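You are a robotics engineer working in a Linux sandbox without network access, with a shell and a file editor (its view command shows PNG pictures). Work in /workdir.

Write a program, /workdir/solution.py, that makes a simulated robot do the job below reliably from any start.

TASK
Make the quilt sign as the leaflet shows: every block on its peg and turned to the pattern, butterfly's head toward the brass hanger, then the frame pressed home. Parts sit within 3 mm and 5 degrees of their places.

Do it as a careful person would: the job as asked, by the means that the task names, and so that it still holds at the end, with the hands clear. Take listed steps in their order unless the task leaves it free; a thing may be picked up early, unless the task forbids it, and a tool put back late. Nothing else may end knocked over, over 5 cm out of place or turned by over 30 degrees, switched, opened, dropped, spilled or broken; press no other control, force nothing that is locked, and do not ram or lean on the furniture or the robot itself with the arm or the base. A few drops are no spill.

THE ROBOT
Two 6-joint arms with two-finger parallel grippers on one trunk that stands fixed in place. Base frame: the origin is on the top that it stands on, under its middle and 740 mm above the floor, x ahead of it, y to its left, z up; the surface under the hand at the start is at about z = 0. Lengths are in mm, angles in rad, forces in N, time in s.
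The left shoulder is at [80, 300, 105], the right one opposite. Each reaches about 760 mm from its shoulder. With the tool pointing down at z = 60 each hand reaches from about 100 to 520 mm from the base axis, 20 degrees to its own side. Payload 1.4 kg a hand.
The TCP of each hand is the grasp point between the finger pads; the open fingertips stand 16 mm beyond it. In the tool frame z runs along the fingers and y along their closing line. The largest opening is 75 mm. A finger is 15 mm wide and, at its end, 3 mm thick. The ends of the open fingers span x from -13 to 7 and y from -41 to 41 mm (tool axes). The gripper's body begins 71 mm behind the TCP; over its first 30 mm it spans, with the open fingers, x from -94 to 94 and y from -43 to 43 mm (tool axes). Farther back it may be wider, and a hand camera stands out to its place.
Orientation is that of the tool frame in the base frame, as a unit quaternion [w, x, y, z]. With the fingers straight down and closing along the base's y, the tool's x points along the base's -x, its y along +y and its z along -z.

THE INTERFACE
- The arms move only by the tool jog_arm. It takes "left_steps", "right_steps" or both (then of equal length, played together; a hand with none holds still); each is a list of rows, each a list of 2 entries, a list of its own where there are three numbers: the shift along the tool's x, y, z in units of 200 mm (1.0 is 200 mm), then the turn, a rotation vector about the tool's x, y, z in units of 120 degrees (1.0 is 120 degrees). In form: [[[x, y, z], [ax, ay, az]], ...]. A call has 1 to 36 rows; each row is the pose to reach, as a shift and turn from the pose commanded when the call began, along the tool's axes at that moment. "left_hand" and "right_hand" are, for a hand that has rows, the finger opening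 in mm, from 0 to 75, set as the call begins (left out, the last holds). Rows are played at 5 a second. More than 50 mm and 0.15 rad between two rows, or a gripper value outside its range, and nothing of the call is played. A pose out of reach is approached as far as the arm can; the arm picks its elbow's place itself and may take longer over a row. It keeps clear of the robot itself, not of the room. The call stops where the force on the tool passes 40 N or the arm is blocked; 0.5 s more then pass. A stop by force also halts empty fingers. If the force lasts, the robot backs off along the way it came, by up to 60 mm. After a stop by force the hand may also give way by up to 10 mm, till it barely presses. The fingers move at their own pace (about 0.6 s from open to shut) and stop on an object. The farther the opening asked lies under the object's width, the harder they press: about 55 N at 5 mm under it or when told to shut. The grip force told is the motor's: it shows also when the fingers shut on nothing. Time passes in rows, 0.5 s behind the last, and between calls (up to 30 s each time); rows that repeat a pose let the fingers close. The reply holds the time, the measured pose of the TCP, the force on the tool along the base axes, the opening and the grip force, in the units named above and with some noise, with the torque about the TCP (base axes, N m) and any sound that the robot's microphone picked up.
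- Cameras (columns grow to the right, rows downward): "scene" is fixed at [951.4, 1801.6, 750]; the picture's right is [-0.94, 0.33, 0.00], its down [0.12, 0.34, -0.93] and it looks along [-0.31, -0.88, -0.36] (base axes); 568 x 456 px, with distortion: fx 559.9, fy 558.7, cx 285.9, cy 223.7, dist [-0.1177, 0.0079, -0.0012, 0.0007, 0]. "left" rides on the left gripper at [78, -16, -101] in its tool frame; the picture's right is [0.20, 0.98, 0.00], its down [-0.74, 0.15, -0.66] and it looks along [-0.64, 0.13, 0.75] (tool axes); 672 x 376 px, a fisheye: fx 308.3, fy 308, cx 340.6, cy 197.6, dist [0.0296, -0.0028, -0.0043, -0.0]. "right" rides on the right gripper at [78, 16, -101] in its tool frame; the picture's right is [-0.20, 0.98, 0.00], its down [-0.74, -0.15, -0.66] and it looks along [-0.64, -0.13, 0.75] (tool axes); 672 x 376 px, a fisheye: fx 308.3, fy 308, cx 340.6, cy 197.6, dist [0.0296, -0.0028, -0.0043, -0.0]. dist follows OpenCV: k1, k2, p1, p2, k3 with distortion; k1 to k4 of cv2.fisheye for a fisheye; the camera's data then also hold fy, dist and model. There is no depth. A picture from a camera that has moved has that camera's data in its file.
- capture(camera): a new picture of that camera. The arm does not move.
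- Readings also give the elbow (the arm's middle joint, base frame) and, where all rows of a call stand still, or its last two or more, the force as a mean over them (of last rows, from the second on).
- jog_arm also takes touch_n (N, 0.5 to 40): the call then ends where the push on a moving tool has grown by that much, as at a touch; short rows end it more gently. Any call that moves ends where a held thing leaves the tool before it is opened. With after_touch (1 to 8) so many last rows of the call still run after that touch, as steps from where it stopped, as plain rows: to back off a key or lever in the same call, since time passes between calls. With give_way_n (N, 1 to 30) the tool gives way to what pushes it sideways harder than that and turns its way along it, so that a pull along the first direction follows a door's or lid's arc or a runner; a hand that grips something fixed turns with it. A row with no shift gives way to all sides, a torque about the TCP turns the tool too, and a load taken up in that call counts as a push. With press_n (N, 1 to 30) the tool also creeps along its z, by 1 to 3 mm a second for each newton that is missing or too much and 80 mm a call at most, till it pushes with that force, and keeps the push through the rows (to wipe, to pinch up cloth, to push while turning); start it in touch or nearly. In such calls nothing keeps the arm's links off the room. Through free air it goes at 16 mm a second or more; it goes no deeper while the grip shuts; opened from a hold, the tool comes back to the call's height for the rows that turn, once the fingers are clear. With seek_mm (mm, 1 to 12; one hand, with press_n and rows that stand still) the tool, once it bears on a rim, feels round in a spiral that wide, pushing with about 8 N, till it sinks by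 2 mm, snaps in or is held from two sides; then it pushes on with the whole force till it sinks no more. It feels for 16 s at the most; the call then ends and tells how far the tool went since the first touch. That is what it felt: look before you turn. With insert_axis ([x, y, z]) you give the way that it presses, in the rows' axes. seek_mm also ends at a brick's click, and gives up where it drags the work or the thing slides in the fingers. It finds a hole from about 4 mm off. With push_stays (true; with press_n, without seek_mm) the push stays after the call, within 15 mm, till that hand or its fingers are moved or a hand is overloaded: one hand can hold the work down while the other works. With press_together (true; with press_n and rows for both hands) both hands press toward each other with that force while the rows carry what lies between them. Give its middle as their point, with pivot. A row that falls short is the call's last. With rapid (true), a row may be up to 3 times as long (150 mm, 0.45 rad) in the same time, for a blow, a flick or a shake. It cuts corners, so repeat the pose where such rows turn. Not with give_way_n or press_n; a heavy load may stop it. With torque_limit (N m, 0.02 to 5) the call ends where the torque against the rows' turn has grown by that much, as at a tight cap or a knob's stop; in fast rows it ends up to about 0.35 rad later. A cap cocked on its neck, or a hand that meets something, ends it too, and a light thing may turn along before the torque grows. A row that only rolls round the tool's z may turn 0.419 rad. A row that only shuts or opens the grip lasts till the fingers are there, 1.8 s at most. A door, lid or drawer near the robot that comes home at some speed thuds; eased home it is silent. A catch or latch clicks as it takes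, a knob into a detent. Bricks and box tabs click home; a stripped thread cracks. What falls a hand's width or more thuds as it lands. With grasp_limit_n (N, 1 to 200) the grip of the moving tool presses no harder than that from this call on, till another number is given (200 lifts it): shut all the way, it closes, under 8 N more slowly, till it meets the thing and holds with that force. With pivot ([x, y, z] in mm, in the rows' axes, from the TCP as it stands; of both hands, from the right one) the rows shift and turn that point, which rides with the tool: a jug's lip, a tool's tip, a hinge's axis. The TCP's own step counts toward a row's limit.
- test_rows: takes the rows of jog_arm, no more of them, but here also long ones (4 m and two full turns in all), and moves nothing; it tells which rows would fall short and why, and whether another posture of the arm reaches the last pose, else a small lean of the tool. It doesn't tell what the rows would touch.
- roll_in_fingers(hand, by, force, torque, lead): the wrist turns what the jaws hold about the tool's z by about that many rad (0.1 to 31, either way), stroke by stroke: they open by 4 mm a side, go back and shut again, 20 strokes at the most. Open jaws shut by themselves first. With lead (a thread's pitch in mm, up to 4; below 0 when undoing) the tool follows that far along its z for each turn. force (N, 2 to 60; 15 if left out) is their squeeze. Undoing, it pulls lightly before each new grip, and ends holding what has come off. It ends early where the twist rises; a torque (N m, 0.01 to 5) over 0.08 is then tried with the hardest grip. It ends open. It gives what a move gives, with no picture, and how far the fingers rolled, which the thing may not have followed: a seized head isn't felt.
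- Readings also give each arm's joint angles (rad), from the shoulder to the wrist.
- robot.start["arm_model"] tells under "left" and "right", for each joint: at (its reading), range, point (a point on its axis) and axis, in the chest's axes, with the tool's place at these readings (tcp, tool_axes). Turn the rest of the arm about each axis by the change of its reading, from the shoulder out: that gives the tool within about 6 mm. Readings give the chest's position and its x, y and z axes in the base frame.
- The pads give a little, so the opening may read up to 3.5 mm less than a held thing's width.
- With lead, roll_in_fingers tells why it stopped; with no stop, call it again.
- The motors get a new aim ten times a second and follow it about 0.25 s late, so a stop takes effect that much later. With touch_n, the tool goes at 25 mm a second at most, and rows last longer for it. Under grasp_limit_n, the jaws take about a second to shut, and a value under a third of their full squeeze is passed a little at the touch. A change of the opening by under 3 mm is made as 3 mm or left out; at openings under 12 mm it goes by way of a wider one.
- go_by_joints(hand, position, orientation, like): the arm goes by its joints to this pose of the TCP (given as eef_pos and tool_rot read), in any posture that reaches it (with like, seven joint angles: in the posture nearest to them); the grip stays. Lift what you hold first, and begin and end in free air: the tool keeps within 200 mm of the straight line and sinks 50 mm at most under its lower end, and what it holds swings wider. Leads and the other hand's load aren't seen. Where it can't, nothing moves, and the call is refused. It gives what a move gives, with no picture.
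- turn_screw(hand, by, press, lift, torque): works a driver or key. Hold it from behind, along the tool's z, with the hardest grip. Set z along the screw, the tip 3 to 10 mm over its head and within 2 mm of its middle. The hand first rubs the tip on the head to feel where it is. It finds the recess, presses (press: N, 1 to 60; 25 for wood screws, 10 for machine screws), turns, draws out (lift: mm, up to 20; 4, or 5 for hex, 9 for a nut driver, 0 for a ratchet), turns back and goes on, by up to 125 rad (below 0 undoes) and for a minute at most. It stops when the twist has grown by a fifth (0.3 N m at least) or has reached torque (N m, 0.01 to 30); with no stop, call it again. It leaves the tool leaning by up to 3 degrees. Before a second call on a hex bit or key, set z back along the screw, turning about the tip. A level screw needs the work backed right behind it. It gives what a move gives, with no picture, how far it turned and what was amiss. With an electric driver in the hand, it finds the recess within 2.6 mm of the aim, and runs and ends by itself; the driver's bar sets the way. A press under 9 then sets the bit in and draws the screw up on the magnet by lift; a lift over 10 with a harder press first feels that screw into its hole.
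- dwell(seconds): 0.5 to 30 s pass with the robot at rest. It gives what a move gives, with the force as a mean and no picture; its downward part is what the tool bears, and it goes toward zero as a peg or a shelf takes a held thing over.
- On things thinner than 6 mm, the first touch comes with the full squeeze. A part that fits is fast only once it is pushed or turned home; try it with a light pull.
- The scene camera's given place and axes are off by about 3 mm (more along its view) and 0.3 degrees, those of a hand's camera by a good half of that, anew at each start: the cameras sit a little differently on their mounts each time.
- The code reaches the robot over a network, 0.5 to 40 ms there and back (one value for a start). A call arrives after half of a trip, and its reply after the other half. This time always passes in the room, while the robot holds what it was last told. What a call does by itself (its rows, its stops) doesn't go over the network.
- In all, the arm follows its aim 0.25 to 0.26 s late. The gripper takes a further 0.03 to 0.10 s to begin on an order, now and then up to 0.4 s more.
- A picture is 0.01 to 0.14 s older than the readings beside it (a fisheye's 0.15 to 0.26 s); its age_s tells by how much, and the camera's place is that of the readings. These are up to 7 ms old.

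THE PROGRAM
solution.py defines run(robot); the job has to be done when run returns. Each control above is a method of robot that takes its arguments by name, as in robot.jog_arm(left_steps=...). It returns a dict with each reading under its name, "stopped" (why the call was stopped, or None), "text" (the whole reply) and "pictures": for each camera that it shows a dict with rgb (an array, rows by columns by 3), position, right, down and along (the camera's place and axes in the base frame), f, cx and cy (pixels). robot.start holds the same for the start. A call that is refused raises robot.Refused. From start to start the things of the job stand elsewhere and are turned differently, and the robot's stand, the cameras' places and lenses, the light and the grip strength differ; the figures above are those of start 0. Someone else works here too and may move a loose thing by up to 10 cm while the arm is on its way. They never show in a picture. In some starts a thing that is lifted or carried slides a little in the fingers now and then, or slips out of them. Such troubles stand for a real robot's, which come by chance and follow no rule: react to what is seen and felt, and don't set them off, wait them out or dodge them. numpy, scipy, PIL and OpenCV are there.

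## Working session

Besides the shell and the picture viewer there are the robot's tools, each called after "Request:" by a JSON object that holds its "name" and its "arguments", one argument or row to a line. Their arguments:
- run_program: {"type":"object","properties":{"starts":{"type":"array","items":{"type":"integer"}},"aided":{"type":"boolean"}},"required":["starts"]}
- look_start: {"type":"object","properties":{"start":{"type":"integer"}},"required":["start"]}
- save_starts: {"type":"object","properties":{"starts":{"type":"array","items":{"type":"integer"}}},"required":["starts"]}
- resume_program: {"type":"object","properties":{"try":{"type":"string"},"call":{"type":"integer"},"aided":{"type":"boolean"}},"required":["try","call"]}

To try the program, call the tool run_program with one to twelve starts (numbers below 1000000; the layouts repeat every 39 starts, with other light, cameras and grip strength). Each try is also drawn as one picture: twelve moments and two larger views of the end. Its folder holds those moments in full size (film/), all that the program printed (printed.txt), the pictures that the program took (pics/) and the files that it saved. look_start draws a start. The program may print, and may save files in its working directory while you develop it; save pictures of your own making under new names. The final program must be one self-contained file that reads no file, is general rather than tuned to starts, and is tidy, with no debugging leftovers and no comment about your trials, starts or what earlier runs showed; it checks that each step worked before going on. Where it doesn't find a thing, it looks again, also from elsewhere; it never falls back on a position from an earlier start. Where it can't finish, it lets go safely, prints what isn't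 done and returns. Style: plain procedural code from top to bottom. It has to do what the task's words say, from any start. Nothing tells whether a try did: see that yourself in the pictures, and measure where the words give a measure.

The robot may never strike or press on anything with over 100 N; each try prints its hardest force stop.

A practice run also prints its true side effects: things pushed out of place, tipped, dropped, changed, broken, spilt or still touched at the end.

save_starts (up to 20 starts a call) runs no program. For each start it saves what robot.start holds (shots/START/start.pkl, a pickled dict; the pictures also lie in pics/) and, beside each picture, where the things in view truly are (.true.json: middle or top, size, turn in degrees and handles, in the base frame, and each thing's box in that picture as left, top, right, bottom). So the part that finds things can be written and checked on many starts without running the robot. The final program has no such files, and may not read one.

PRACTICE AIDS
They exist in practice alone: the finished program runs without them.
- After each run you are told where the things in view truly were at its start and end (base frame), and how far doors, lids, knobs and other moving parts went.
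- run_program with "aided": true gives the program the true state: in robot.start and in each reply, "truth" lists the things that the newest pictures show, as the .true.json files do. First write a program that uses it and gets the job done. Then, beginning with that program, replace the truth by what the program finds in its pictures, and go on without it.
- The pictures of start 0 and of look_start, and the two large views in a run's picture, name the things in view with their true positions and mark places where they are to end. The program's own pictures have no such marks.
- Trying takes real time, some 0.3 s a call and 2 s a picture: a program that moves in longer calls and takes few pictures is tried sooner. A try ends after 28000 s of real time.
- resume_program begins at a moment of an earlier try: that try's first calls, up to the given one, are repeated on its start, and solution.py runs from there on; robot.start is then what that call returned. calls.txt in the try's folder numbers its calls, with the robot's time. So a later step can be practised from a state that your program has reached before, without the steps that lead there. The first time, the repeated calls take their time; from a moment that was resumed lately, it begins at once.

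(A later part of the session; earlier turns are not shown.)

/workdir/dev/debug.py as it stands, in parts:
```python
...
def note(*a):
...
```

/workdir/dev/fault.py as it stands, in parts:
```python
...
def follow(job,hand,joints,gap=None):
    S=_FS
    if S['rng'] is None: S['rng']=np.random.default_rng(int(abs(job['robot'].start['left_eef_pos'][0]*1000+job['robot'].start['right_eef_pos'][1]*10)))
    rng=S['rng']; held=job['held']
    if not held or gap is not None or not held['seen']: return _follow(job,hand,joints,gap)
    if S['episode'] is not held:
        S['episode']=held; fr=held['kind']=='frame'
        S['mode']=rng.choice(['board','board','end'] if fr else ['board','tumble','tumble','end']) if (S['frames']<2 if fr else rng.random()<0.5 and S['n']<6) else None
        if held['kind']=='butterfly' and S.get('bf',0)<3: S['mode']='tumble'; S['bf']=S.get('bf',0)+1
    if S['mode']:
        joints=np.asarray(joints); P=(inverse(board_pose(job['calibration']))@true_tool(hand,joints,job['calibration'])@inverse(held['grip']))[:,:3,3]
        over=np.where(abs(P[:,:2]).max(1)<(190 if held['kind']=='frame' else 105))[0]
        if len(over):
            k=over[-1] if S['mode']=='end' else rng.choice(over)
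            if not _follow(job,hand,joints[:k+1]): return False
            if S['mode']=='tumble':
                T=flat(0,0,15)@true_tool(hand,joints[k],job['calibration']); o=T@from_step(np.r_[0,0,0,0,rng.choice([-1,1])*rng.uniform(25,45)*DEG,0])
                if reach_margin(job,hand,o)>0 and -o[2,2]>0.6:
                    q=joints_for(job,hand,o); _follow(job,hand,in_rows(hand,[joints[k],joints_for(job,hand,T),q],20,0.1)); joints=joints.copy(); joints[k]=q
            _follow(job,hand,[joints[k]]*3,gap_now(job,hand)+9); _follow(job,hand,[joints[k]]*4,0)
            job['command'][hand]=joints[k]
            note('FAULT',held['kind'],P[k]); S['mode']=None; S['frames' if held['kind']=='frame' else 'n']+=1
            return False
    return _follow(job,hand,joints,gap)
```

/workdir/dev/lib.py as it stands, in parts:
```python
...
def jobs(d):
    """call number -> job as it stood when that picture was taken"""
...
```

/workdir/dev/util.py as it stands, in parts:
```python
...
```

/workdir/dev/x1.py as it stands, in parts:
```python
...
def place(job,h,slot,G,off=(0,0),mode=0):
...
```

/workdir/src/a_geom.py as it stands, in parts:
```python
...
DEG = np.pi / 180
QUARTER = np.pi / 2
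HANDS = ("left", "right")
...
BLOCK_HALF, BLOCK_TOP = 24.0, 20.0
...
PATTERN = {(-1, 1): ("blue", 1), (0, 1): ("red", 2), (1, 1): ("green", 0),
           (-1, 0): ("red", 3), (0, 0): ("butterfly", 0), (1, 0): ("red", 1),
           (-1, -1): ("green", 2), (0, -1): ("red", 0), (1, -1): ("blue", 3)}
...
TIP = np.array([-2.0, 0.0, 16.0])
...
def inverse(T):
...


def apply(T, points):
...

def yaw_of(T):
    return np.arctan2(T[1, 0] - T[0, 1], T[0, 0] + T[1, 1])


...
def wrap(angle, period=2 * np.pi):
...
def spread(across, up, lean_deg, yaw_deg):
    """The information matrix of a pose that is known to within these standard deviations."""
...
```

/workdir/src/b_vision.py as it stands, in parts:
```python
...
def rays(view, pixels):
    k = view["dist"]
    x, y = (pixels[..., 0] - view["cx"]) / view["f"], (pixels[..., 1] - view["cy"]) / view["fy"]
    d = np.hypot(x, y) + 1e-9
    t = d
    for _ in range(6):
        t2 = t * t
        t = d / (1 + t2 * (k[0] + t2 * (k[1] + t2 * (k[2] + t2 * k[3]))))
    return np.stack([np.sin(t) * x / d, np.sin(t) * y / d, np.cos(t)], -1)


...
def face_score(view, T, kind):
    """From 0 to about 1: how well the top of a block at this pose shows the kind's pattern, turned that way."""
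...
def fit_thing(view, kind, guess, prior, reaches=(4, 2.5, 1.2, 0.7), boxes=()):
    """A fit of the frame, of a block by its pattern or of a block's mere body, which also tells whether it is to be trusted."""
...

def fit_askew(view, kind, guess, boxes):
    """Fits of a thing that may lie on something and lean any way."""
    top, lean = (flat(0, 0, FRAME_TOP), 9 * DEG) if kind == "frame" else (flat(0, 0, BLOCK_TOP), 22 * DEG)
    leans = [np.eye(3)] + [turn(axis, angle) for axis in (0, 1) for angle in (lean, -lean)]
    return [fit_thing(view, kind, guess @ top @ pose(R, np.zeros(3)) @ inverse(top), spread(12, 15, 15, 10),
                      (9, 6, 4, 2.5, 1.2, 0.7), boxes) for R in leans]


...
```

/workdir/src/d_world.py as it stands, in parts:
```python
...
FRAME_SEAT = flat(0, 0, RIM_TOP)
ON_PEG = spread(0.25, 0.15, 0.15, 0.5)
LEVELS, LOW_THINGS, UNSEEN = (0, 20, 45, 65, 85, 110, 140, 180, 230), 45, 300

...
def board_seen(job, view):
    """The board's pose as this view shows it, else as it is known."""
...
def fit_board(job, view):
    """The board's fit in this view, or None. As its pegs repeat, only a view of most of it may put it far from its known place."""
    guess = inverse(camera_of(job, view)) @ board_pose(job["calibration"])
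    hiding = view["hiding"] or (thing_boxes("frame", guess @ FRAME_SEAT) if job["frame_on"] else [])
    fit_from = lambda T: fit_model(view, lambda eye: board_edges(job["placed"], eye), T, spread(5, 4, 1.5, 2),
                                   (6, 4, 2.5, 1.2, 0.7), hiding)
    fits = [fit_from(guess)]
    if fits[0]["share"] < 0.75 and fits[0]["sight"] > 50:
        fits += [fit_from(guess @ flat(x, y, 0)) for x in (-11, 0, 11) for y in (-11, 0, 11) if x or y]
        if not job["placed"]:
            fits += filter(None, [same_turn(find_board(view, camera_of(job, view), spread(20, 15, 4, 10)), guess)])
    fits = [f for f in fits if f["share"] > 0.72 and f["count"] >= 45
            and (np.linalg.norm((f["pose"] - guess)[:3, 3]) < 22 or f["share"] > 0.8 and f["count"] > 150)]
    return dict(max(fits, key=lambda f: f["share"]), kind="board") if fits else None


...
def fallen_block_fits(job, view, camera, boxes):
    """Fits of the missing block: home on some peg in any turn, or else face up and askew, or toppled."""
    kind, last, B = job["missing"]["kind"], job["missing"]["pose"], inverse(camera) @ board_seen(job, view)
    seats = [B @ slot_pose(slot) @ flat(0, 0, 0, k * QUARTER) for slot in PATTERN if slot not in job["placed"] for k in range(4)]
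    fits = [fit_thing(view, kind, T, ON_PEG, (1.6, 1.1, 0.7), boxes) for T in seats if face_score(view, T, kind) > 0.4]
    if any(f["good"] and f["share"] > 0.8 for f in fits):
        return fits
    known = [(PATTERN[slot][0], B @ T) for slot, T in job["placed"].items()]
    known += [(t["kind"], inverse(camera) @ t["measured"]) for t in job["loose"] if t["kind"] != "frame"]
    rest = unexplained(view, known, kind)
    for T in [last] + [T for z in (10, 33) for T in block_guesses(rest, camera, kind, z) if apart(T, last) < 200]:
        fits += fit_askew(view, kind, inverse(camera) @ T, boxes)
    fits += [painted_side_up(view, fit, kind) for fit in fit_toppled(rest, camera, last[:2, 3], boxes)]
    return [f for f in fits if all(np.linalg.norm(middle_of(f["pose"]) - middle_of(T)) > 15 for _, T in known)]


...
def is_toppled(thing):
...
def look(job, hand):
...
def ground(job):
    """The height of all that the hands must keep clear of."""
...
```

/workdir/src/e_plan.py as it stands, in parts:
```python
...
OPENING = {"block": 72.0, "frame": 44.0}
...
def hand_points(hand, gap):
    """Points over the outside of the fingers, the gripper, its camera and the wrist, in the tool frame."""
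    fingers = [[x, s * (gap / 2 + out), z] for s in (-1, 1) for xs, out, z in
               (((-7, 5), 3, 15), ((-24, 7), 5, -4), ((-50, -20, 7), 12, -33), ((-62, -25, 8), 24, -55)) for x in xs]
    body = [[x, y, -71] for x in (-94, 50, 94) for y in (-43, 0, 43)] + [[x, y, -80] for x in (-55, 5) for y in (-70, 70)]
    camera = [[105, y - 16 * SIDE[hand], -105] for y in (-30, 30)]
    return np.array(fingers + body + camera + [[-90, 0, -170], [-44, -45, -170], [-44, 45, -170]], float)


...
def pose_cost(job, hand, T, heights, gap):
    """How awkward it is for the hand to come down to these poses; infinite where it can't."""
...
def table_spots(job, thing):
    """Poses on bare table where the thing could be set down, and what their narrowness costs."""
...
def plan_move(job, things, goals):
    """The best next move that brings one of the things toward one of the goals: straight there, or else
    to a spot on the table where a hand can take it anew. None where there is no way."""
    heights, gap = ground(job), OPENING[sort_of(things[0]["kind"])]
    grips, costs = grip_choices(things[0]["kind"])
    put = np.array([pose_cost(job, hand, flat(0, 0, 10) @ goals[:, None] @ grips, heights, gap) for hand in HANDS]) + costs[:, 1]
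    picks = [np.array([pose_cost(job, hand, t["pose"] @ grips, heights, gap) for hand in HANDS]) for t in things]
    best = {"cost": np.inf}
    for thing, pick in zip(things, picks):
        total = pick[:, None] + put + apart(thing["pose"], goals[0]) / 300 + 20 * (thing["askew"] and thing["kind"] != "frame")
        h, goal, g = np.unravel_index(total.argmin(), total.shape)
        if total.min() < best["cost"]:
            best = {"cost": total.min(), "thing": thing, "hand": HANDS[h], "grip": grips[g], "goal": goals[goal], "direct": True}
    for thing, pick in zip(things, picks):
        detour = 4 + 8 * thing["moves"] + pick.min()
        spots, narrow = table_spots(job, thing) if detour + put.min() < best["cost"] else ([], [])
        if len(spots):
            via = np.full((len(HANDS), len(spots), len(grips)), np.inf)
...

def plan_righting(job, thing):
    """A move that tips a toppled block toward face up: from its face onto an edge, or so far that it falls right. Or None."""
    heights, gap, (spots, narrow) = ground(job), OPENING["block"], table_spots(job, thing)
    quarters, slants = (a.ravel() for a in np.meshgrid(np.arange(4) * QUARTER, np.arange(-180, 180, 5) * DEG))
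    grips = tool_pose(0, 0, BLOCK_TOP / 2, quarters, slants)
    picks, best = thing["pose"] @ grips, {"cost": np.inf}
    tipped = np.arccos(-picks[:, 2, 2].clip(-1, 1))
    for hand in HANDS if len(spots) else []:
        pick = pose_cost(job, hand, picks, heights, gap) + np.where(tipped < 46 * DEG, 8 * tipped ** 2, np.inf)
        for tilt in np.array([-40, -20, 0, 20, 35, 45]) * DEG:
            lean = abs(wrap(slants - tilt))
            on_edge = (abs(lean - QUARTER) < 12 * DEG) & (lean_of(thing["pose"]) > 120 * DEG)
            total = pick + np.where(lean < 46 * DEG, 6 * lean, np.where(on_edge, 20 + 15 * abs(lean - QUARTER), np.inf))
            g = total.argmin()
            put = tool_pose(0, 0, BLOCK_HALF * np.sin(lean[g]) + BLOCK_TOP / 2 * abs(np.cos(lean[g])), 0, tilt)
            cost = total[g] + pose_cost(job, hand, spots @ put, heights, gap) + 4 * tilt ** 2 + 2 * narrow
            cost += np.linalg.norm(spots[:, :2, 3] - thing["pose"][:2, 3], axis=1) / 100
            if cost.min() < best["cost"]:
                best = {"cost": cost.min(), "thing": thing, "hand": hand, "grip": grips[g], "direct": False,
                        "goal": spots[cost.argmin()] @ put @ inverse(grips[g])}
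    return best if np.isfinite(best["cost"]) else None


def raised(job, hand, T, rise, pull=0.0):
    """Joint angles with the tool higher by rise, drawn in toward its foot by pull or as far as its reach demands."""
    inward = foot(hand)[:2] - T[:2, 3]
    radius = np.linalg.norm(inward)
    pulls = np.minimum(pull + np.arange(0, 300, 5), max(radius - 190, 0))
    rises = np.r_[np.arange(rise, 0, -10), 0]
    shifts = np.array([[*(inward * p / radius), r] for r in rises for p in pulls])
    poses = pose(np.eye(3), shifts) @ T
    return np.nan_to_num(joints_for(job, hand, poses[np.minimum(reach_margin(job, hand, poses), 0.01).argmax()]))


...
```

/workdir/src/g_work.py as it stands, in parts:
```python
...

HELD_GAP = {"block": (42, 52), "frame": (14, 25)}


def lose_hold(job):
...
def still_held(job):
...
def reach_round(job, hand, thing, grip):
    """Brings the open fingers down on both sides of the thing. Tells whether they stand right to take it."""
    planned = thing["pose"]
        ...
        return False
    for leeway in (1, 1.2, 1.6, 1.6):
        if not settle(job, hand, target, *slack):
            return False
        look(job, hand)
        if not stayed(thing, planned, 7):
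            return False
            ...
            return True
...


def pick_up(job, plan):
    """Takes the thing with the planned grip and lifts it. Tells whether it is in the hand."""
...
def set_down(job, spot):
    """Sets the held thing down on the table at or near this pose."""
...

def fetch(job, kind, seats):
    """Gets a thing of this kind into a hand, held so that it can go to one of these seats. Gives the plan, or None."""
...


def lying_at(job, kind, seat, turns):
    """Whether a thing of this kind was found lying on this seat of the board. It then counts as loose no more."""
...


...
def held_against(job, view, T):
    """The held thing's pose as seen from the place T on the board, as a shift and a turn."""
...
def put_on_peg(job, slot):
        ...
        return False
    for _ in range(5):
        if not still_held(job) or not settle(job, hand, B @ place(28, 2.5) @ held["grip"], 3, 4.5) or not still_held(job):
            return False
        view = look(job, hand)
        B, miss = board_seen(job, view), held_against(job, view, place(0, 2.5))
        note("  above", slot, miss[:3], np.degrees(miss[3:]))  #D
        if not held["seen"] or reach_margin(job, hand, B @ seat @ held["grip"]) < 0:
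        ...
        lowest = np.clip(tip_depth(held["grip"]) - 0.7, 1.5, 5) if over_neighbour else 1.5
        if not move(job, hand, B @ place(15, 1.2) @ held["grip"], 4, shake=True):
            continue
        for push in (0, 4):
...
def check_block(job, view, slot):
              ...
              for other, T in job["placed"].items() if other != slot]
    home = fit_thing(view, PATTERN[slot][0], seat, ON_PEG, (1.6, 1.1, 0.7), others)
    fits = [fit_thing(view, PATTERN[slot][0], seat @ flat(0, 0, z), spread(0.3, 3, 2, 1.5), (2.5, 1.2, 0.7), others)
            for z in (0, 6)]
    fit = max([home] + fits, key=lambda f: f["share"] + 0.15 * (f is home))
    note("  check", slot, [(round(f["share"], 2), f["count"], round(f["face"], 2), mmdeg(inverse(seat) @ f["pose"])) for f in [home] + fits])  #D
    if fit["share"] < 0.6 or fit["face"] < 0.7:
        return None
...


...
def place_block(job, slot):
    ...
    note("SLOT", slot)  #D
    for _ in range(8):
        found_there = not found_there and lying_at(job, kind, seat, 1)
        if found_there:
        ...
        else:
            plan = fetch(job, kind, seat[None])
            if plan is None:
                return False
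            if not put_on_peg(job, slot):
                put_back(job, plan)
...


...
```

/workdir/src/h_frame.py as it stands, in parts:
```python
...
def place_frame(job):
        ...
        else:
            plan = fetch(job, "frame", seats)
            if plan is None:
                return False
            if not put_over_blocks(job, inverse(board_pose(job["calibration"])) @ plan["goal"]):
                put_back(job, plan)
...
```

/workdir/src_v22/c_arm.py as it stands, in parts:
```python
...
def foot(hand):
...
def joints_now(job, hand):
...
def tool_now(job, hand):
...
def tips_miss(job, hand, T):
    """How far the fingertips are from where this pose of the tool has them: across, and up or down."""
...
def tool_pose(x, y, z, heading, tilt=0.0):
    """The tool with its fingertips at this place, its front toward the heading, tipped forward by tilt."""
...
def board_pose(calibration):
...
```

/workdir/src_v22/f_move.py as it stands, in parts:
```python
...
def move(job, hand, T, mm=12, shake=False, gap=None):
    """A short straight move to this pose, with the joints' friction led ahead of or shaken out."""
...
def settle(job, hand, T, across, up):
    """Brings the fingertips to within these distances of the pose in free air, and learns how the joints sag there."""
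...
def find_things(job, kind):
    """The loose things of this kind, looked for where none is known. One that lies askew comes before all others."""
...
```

View /workdir/v/a.png

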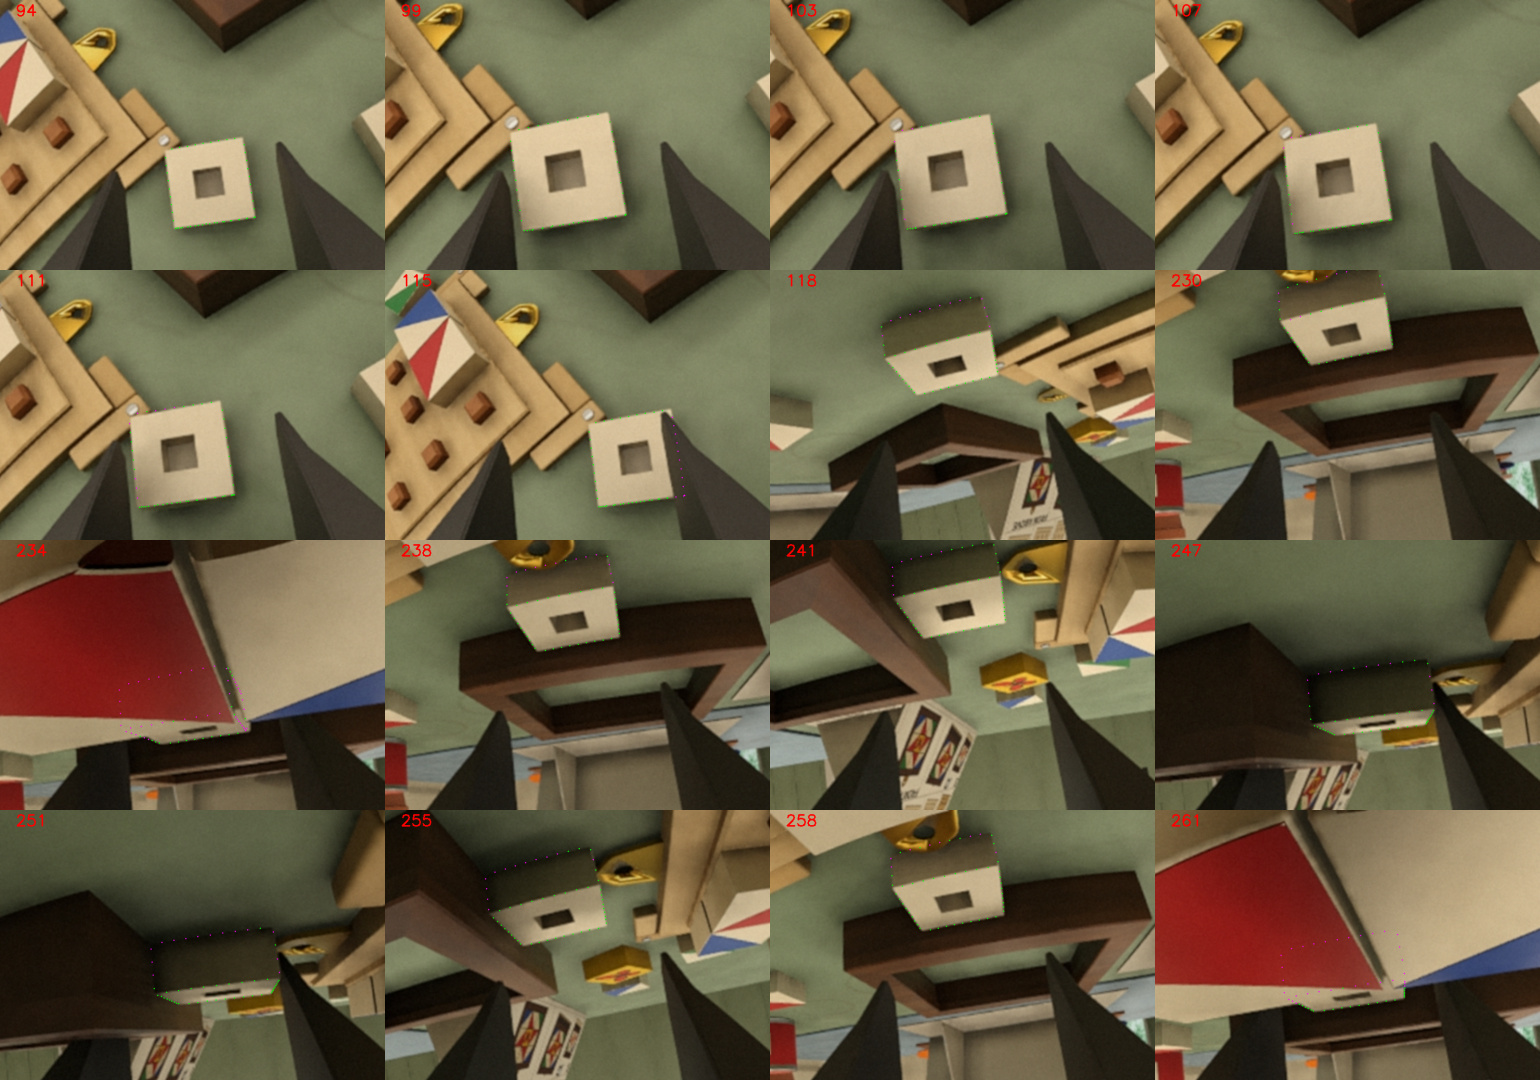

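```bash
cd /workdir/dev && cat > t_low.py <<'EOF'
from lib import *
# tilt and lowest modelled point at pre-grasp pictures with a steep tool
for d in sorted(glob.glob('/workdir/runs/02[1-4]*')+glob.glob('/workdir/runs/01[68]*')):
    try: J=jobs(d)
    except Exception as e: continue
    for n,job in J.items():
        h=job['hand']
        try: T=tool_now(job,h)
        except Exception: continue
        tip=apply(T,TIP); tilt=np.degrees(np.arcsin(-T[2,0])); roll=np.degrees(np.arcsin(T[2,1]))
        if tip[2]<24 and abs(tilt)>28 and not job['held']:
            P=apply(T,hand_points(h,72))[16:]; k=P[:,2].argmin()
            print(d[-11:],n,h[0],f"tilt {tilt:.0f} roll {roll:.0f} tipz {tip[2]:.1f} low {P[k,2]:.1f}",P[k,:2].round(),'Fz',job['reading'][h+'_ft_force'][2],'q',joints_now(job,h).round(2))
EOF
python3 t_low.py | awk '{k=$1 $5; if(!(k in s)||1) print}' | cut -c1-140 | awk 'NR%2==1' | head -50
```

```text
016_start14 206 l tilt 30 roll 0 tipz 4.7 low 32.1 [347. 234.] Fz 0.4 q [ 0.23  0.39  1.8   0.53  1.28 -0.51]
016_start14 249 r tilt 38 roll -0 tipz 6.4 low 16.6 [456. -40.] Fz -0.1 q [ 0.5   1.    0.84  0.7   1.63 -0.  ]
016_start16 203 l tilt 30 roll -0 tipz 5.3 low 32.7 [242. -39.] Fz 0.2 q [ 1.24  0.3   1.89  1.    1.04 -1.51]
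016_start16 289 r tilt 29 roll 1 tipz 1.6 low 30.5 [ 556. -238.] Fz 0.5 q [ 0.28  1.    0.77  0.82  1.36 -0.32]
016_start17 158 l tilt 38 roll -0 tipz 0.1 low 10.1 [506. 588.] Fz 0.4 q [-0.44  0.99  0.84  0.72  1.26 -0.5 ]
016_start17 232 l tilt 30 roll 0 tipz 10.6 low 38.2 [464. -48.] Fz -0.3 q [0.58 1.02 0.66 1.23 2.12 1.22]
016_start18 197 r tilt 38 roll 0 tipz 7.8 low 18.1 [521. -70.] Fz 0.4 q [ 0.55  1.16  0.52  0.75  1.54 -0.03]
016_start18 205 r tilt 37 roll 0 tipz 4.5 low 15.1 [520. -70.] Fz 1.0 q [ 0.55  1.16  0.53  0.74  1.54 -0.03]
/016_start2 208 l tilt 30 roll 0 tipz 6.5 low 34.6 [466. 170.] Fz -0.8 q [0.16 0.72 1.27 0.62 1.66 0.2 ]
/016_start8 206 r tilt 29 roll -0 tipz 0.7 low 29.4 [ 513. -263.] Fz -1.4 q [-0.04  0.79  1.17  0.64  1.77  0.23]
/016_start8 214 r tilt 30 roll 0 tipz 3.5 low 31.8 [ 480. -340.] Fz -0.3 q [-0.04  0.78  1.17  0.64  1.77  0.23]
018_start18 227 l tilt 38 roll 0 tipz 9.3 low 18.7 [491.  89.] Fz -0.1 q [ 0.42  1.02  0.8   0.69  1.4  -0.25]
018_start29 379 l tilt 30 roll 0 tipz 17.7 low 45.7 [483. 103.] Fz -0.6 q [0.28 0.82 1.06 0.74 1.78 0.42]
018_start33 324 r tilt 30 roll 0 tipz 14.6 low 42.5 [ 458. -117.] Fz 0.4 q [ 0.56  0.9   0.95  0.85  1.52 -0.18]
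021_start19 180 l tilt -30 roll -0 tipz 12.4 low 42.4 [304. 295.] Fz -0.2 q [ 0.18  0.24  2.19  1.26  1.57 -0.04]
021_start19 338 r tilt 30 roll -0 tipz 17.3 low 44.7 [430.  19.] Fz 0.4 q [0.56 0.86 1.   0.77 1.84 0.6 ]
021_start28 153 l tilt 30 roll 0 tipz 11.6 low 38.5 [447. 221.] Fz 0.3 q [0.09 0.68 1.36 0.61 1.63 0.  ]
021_start32 148 l tilt 30 roll 0 tipz 9.3 low 36.5 [341. 227.] Fz -0.2 q [0.1  0.23 2.02 0.31 1.58 0.08]
021_start34 166 l tilt 30 roll 0 tipz 10.5 low 37.9 [474. 379.] Fz -1.9 q [-0.15  0.95  0.88  0.94  1.26 -0.62]
/021_start8 271 r tilt 30 roll -0 tipz 11.1 low 38.6 [ 514. -263.] Fz 0.0 q [-0.04  0.78  1.16  0.64  1.77  0.23]
023_start42 114 r tilt -35 roll 0 tipz 10.4 low 28.6 [170. 141.] Fz -1.2 q [ 1.34  0.65  1.57  0.91  2.16 -1.64]
023_start42 462 r tilt 39 roll 0 tipz 11.0 low 17.1 [120.  17.] Fz -1.0 q [1.36 0.38 1.85 0.4  2.02 0.67]
023_start42 669 l tilt 30 roll -0 tipz 11.4 low 38.8 [546. 380.] Fz -1.9 q [-0.02  0.99  0.78  0.87  1.33 -0.42]
023_start60 433 l tilt 30 roll -0 tipz 9.5 low 37.0 [506. 410.] Fz 0.9 q [-0.09  0.83  1.09  0.82  1.24 -0.56]
023_start65 170 r tilt -46 roll 0 tipz 17.2 low 10.8 [ 300. -392.] Fz 18.4 q [-0.44  0.45  2.05  0.95  0.82  1.19]
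023_start65 178 r tilt -49 roll -0 tipz 21.1 low 8.7 [ 387. -405.] Fz 25.6 q [-0.46  0.48  2.02  1.    0.79  1.14]
023_start65 198 r tilt 40 roll -0 tipz 11.1 low 15.0 [ 240. -212.] Fz 0.2 q [ 0.19 -0.25  2.57  0.15  1.8   0.3 ]
023_start65 329 l tilt 40 roll 0 tipz 10.4 low 14.6 [93. 70.] Fz 0.0 q [ 1.26 -0.    2.37  0.09  1.41 -0.15]
023_start65 351 l tilt -36 roll -1 tipz 19.3 low 35.6 [269.   3.] Fz 9.9 q [0.96 0.72 1.46 1.3  0.99 0.97]
023_start65 359 l tilt -34 roll -1 tipz 15.7 low 34.5 [269.   1.] Fz 13.3 q [0.97 0.71 1.47 1.27 1.   0.98]
023_start65 378 r tilt 41 roll -0 tipz 10.7 low 14.1 [ 117. -183.] Fz -0.4 q [ 1.06 -0.39  2.65  0.26  1.2  -0.45]
023_start65 396 l tilt -35 roll -2 tipz 18.0 low 34.1 [268.   2.] Fz 12.2 q [0.96 0.7  1.48 1.27 0.98 0.96]
023_start65 404 l tilt -35 roll -2 tipz 15.9 low 33.3 [268.   2.] Fz 12.9 q [0.97 0.7  1.48 1.26 0.99 0.97]
023_start65 427 r tilt 40 roll 0 tipz 9.1 low 13.6 [ 203. -175.] Fz -0.7 q [ 1.06 -0.38  2.65  0.27  1.2  -0.45]
023_start65 445 l tilt -35 roll -2 tipz 18.1 low 34.4 [269.   3.] Fz 13.2 q [0.96 0.71 1.47 1.28 0.99 0.97]
023_start65 453 l tilt -35 roll -2 tipz 16.9 low 33.0 [270.   2.] Fz 12.9 q [0.96 0.71 1.48 1.26 0.98 0.96]
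023_start65 467 l tilt 40 roll -1 tipz 10.2 low 12.9 [ 18. -20.] Fz -0.1 q [1.55 0.4  1.8  1.   2.24 1.68]
023_start65 489 r tilt 40 roll -0 tipz 9.3 low 13.5 [ 117. -182.] Fz -0.7 q [ 1.06 -0.38  2.65  0.26  1.2  -0.45]
023_start74 98 l tilt -35 roll -1 tipz 9.7 low 27.2 [415. 123.] Fz -0.3 q [ 0.47  0.44  1.95  0.64  2.16 -1.79]
024_start44 102 r tilt -46 roll -0 tipz 15.8 low 10.8 [ 398. -437.] Fz 17.6 q [-0.51  0.5   1.96  0.91  0.78  1.24]
024_start44 110 r tilt -50 roll -0 tipz 23.8 low 9.2 [ 401. -436.] Fz 23.5 q [-0.52  0.53  1.93  0.95  0.71  1.2 ]
024_start44 311 r tilt -45 roll -0 tipz 17.1 low 12.5 [ 378. -381.] Fz 9.9 q [-0.38  0.36  2.16  0.8   0.77  1.3 ]
024_start44 319 r tilt -48 roll -1 tipz 19.0 low 9.0 [ 379. -382.] Fz 26.4 q [-0.4   0.39  2.14  0.83  0.74  1.26]
024_start44 339 r tilt -35 roll -1 tipz 9.9 low 28.5 [ 375. -379.] Fz -1.1 q [-0.31  0.26  2.19  0.78  0.94  1.42]
024_start44 530 r tilt 29 roll -1 tipz 11.7 low 40.5 [332. -90.] Fz -1.4 q [ 0.71  0.53  1.57  0.64  1.2  -0.71]
024_start44 548 l tilt -49 roll -1 tipz 23.2 low 9.6 [357. 159.] Fz 14.8 q [0.32 0.42 2.09 0.28 0.75 1.91]
024_start44 556 l tilt -48 roll -2 tipz 21.9 low 10.2 [356. 158.] Fz 15.7 q [0.33 0.42 2.08 0.3  0.77 1.89]
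024_start44 578 r tilt 29 roll -1 tipz 12.6 low 40.1 [329. -88.] Fz 0.1 q [ 0.72  0.52  1.58  0.64  1.2  -0.72]
024_start44 596 l tilt -48 roll -1 tipz 21.5 low 10.2 [350. 160.] Fz 13.4 q [0.32 0.4  2.11 0.28 0.76 1.92]
024_start44 604 l tilt -48 roll -1 tipz 22.4 low 10.7 [349. 159.] Fz 15.3 q [0.33 0.4  2.11 0.29 0.76 1.91]
```

```bash
cd /workdir && python3 - <<'EOF'
def sub(f, a, b, n=1):
    s=open(f).read(); assert s.count(a)>=1, (f,a); assert n is None or s.count(a)==n,(f,a,s.count(a)); open(f,'w').write(s.replace(a,b))
P='src/e_plan.py'
sub(P,'''    body = [[x, y, -71] for x in (-94, 50, 94) for y in (-43, 0, 43)] + [[x, y, -80] for x in (-55, 5) for y in (-70, 70)]
''','''    body = [[x, y, z] for x, z in ((-100, -63), (50, -71), (94, -71)) for y in (-43, 0, 43)]
    body += [[x, y, -80] for x in (-55, 5) for y in (-70, 70)]
''')
s=open(P).read()
i=s.index('def plan_righting'); j=s.index('def raised(')
s=s[:i]+'''def plan_righting(job, thing):
    """A move that sets a toppled block down so that it falls face up, or else on edge, or at least in the open. Or None."""
    heights, gap, (spots, narrow) = ground(job), OPENING["block"], table_spots(job, thing)
    quarters, slants = (a.ravel() for a in np.meshgrid(np.arange(4) * QUARTER, np.arange(-180, 180, 5) * DEG))
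    grips = tool_pose(0, 0, BLOCK_TOP / 2, quarters, slants)
    picks, best = thing["pose"] @ grips, {"cost": np.inf}
    tipped = np.arccos(-picks[:, 2, 2].clip(-1, 1))
    steep = np.where(tipped < 42 * DEG, 8 * tipped ** 2, np.inf) + 3 * (picks[:, 2, 0] < -0.45)
    for hand in HANDS if len(spots) else []:
        pick = pose_cost(job, hand, picks, heights, gap) + steep
        away = [np.linalg.norm(spots[:, :2, 3] - place[:2], axis=1) for place in (thing["pose"][:, 3], foot(hand))]
        for tilt in np.array([-40, -20, 0, 20, 35, 45]) * DEG:
            lean = abs(wrap(slants - tilt))
            total = pick + np.select([lean < 46 * DEG, abs(lean - QUARTER) < 12 * DEG, lean > 165 * DEG],
                                     [6 * lean, 20 + 15 * abs(lean - QUARTER), 31 + thing["moves"]], np.inf)
            g = total.argmin()
            put = tool_pose(0, 0, BLOCK_HALF * np.sin(lean[g]) + BLOCK_TOP / 2 * abs(np.cos(lean[g])), 0, tilt)
            cost = total[g] + pose_cost(job, hand, spots @ put, heights, gap) + 4 * tilt ** 2
            cost += 2 * narrow + away[0] / 150 + np.clip(away[1] - 350, 0, None) / 20
            if cost.min() < best["cost"]:
                best = {"cost": cost.min(), "thing": thing, "hand": hand, "grip": grips[g], "direct": False,
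                        "goal": spots[cost.argmin()] @ put @ inverse(grips[g])}
    return best if np.isfinite(best["cost"]) else None


'''+s[j:]
open(P,'w').write(s)
sub(P,'''+ 20 * (thing["askew"] and thing["kind"] != "frame")''','''+ 100 * (thing["askew"] and thing["kind"] != "frame")''')
sub('src/a_geom.py','''def yaw_of(T):
''','''def yaw_of(T):
''')
G='src/g_work.py'
s=open(G).read()
i=s.index('def fetch('); j=s.index('def lying_at')
s=s[:i]+'''def next_move(job, kind, seats):
    """The plan for the next move that brings a thing of this kind nearer to one of these seats, or None."""
    things = find_things(job, kind)
    if not things:
        return None
    if is_toppled(things[0]):
        return plan_righting(job, things[0])
    return plan_move(job, things, board_pose(job["calibration"]) @ seats)


def fetch(job, plan):
    """Carries out the plan as far as the table goes. Tells whether the thing is then in the hand, ready for its seat."""
    note("PLAN", plan["thing"]["kind"], plan["hand"], plan["direct"], round(plan["cost"], 1), plan["thing"]["pose"][:2, 3], plan["goal"][:2, 3], np.degrees(np.arccos(-plan["grip"][2, 2])), plan["thing"]["askew"])  #D
    if pick_up(job, plan) and not plan["direct"]:
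        set_down(job, plan["goal"])
    return job["held"] is not None


'''+s[j:]
open(G,'w').write(s)
sub(G,'''    for _ in range(8):
        found_there''','''    for _ in range(MOST_MOVES):
        found_there''')
sub(G,'''            plan = fetch(job, kind, seat[None])
            if plan is None:
                return False
''','''            plan = next_move(job, kind, seat[None])
            if plan is None:
                return False
            if not fetch(job, plan):
                continue
''')
sub(G,'''HELD_GAP = {"block": (42, 52), "frame": (14, 25)}
''','''HELD_GAP = {"block": (42, 52), "frame": (14, 25)}
MOST_MOVES = 20
''')
sub(G,'''    for _ in range(5):
        if not still_held(job) or not settle(job, hand, B @ place(28, 2.5) @ held["grip"], 3, 4.5) or not still_held(job):
            return False
        view = look(job, hand)
        B, miss = board_seen(job, view), held_against(job, view, place(0, 2.5))
''','''    for wide in (False, False, True, True, True):
        hover = place(28, 4 if wide else 2.5)
        if not still_held(job) or not settle(job, hand, B @ hover @ held["grip"], 3, 4.5) or not still_held(job):
            return False
        view = look(job, hand)
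        B, miss = board_seen(job, view), held_against(job, view, hover)
''')
sub(G,'''        if not move(job, hand, B @ place(15, 1.2) @ held["grip"], 4, shake=True):
''','''        stops = [place(15, 4), place(14, 0.6)] if wide else [place(15, 1.2)]
        if not all(move(job, hand, B @ stop @ held["grip"], 4, shake=True) for stop in stops):
''')
sub(G,'''    home = fit_thing(view, PATTERN[slot][0], seat, ON_PEG, (1.6, 1.1, 0.7), others)
''','''    home = fit_on_peg(view, PATTERN[slot][0], seat, others)
''')
sub(G,'''key=lambda f: f["share"] + 0.15 * (f is home))''','''key=lambda f: f["share"])''')
sub(G,'''    if fit["share"] < 0.6 or fit["face"] < 0.7:''','''    if fit["share"] < 0.65 or fit["face"] < 0.7:''')
H='src/h_frame.py'
sub(H,'''    for _ in range(6):
        job["snapped"] = False''','''    for _ in range(MOST_MOVES):
        job["snapped"] = False''')
sub(H,'''            plan = fetch(job, "frame", seats)
            if plan is None:
                return False
''','''            plan = next_move(job, "frame", seats)
            if plan is None:
                return False
            if not fetch(job, plan):
                continue
''')
W='src/d_world.py'
sub(W,'''ON_PEG = spread(0.25, 0.15, 0.15, 0.5)
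''','')
sub(W,'''    fits = [fit_thing(view, kind, T, ON_PEG, (1.6, 1.1, 0.7), boxes) for T in seats if face_score(view, T, kind) > 0.4]
    if any(f["good"] and f["share"] > 0.8 for f in fits):
''','''    fits = [fit_on_peg(view, kind, T, boxes) for T in seats if face_score(view, T, kind) > 0.6]
    if any(f["good"] for f in fits):
''')
sub('src/b_vision.py','''def fit_askew(''','''def fit_on_peg(view, kind, seat, boxes):
    """The fit of a block that sits home on a peg. As it has no play there, a match counts for more."""
    fit = fit_thing(view, kind, seat, spread(0.25, 0.15, 0.15, 0.5), (1.6, 1.1, 0.7), boxes)
    return dict(fit, share=fit["share"] + 0.15, good=fit["share"] > 0.65 and fit["count"] >= 26 and fit["face"] > 0.7)


def fit_askew(''')
EOF
cd dev; python3 t_fm.py 024_start74 228 260 butterfly | cut -c1-150;  python3 t_fm.py 024_start49 300 300 butterfly; python3 t_fm.py 024_start70 192 195 butterfly;  python3 t_fm.py 024_start70 360 360 butterfly; grep -h "check" ../runs/024*/notes.txt | sed -E 's/.*check \([^)]*\) \[\(\(([0-9.]+)\).*/\1/' | sort -n | awk '{a[NR]=$1} END{print NR, a[1],a[2],a[3],a[int(NR*.05)],a[int(NR*.1)],a[int(NR*.5)]}'
```

```text
228 1.6s odd [] n=42 butterfly sh0.90 c66 r265 fill0.00 paint0.00 err[1. 1. 8.] lean14/0
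231 0.0s odd [] n=1 butterfly sh0.94 c64 r217 fill0.00 paint0.00 err[ 0. -1.  0.] lean0/0
235 0.0s odd [] n=2 butterfly sh1.06 c74 r160 fill0.00 paint0.00 err[-0. -0. -0.] lean0/0
239 0.0s odd [] n=2 butterfly sh1.02 c69 r161 fill0.00 paint0.00 err[-1. -1. -1.] lean0/0
243 0.0s odd [] n=2 butterfly sh0.98 c67 r161 fill0.00 paint0.00 err[-0. -1. -1.] lean0/0
247 0.0s odd [] n=2 butterfly sh1.02 c69 r161 fill0.00 paint0.00 err[-0. -1. -1.] lean0/0
251 0.0s odd [] n=1 butterfly sh0.95 c66 r192 fill0.00 paint0.00 err[-1. -0.  0.] lean0/0
254 0.0s odd [] n=1 butterfly sh0.90 c74 r205 fill0.00 paint0.00 err[ 1. -0.  0.] lean0/0
259 0.0s odd [] n=1 butterfly sh0.92 c75 r160 fill0.00 paint0.00 err[-0. -1. -0.] lean0/0
300 1.9s odd [([284.0, 209.0, 42.0], 32)] n=35 butterfly sh0.74 c49 r219 fill0.00 paint0.00 err[-3. -0.  9.] lean32/32
192 1.2s odd [([282.0, 176.0, 40.0], 38)] n=5 -- butterfly sh0.09 c7 [294. 142. 108.] paint0.00
195 1.6s odd [([282.0, 176.0, 40.0], 38)] n=21 butterfly sh0.80 c74 r205 fill0.00 paint0.00 err[ 1. -0. -1.] lean39/38
360 2.0s odd [([257.0, 137.0, 35.0], 14)] n=34 butterfly sh0.95 c73 r215 fill0.00 paint0.00 err[-2.  0. -0.] lean13/14
62 0.75 0.77 0.79 0.79 0.8 0.94
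```

```bash
cd /workdir && python3 - <<'EOF'
def sub(f, a, b, n=1):
    s=open(f).read(); assert s.count(a)>=1, (f,a); assert n is None or s.count(a)==n,(f,a,s.count(a)); open(f,'w').write(s.replace(a,b))
G='src/g_work.py'
sub(G,'''        if not settle(job, hand, target, *slack):
            return False
''','''        if not settle(job, hand, target, *slack) or tips_miss(job, hand, target)[1] > 6:
            return False
''')
F='dev/fault.py'
sub(F,"S.get('bf',0)<3","S.get('bf',0)<1")
sub(F,"rng.random()<0.5 and S['n']<6","rng.random()<0.35 and S['n']<5")
sub(F,"S['frames']<2","S['frames']<1")
sub(F,"['board','board','end'] if fr","['board','board','board'] if fr")
EOF
cat > dev/ok.py <<'EOF'
from lib import *
# judges tries from the last truth that a picture gave (aided runs only)
EOF
./build.sh dev/logwrap.py dev/debug.py dev/fault.py; ls runs/024_start70; cat runs/024_start70/*.json 2>/dev/null | head -c 600
```

```text
blocks.pkl
calls.txt
film
film.png
frame.pkl
log.pkl
notes.txt
pics
printed.txt
solution.py
survey.pkl
```

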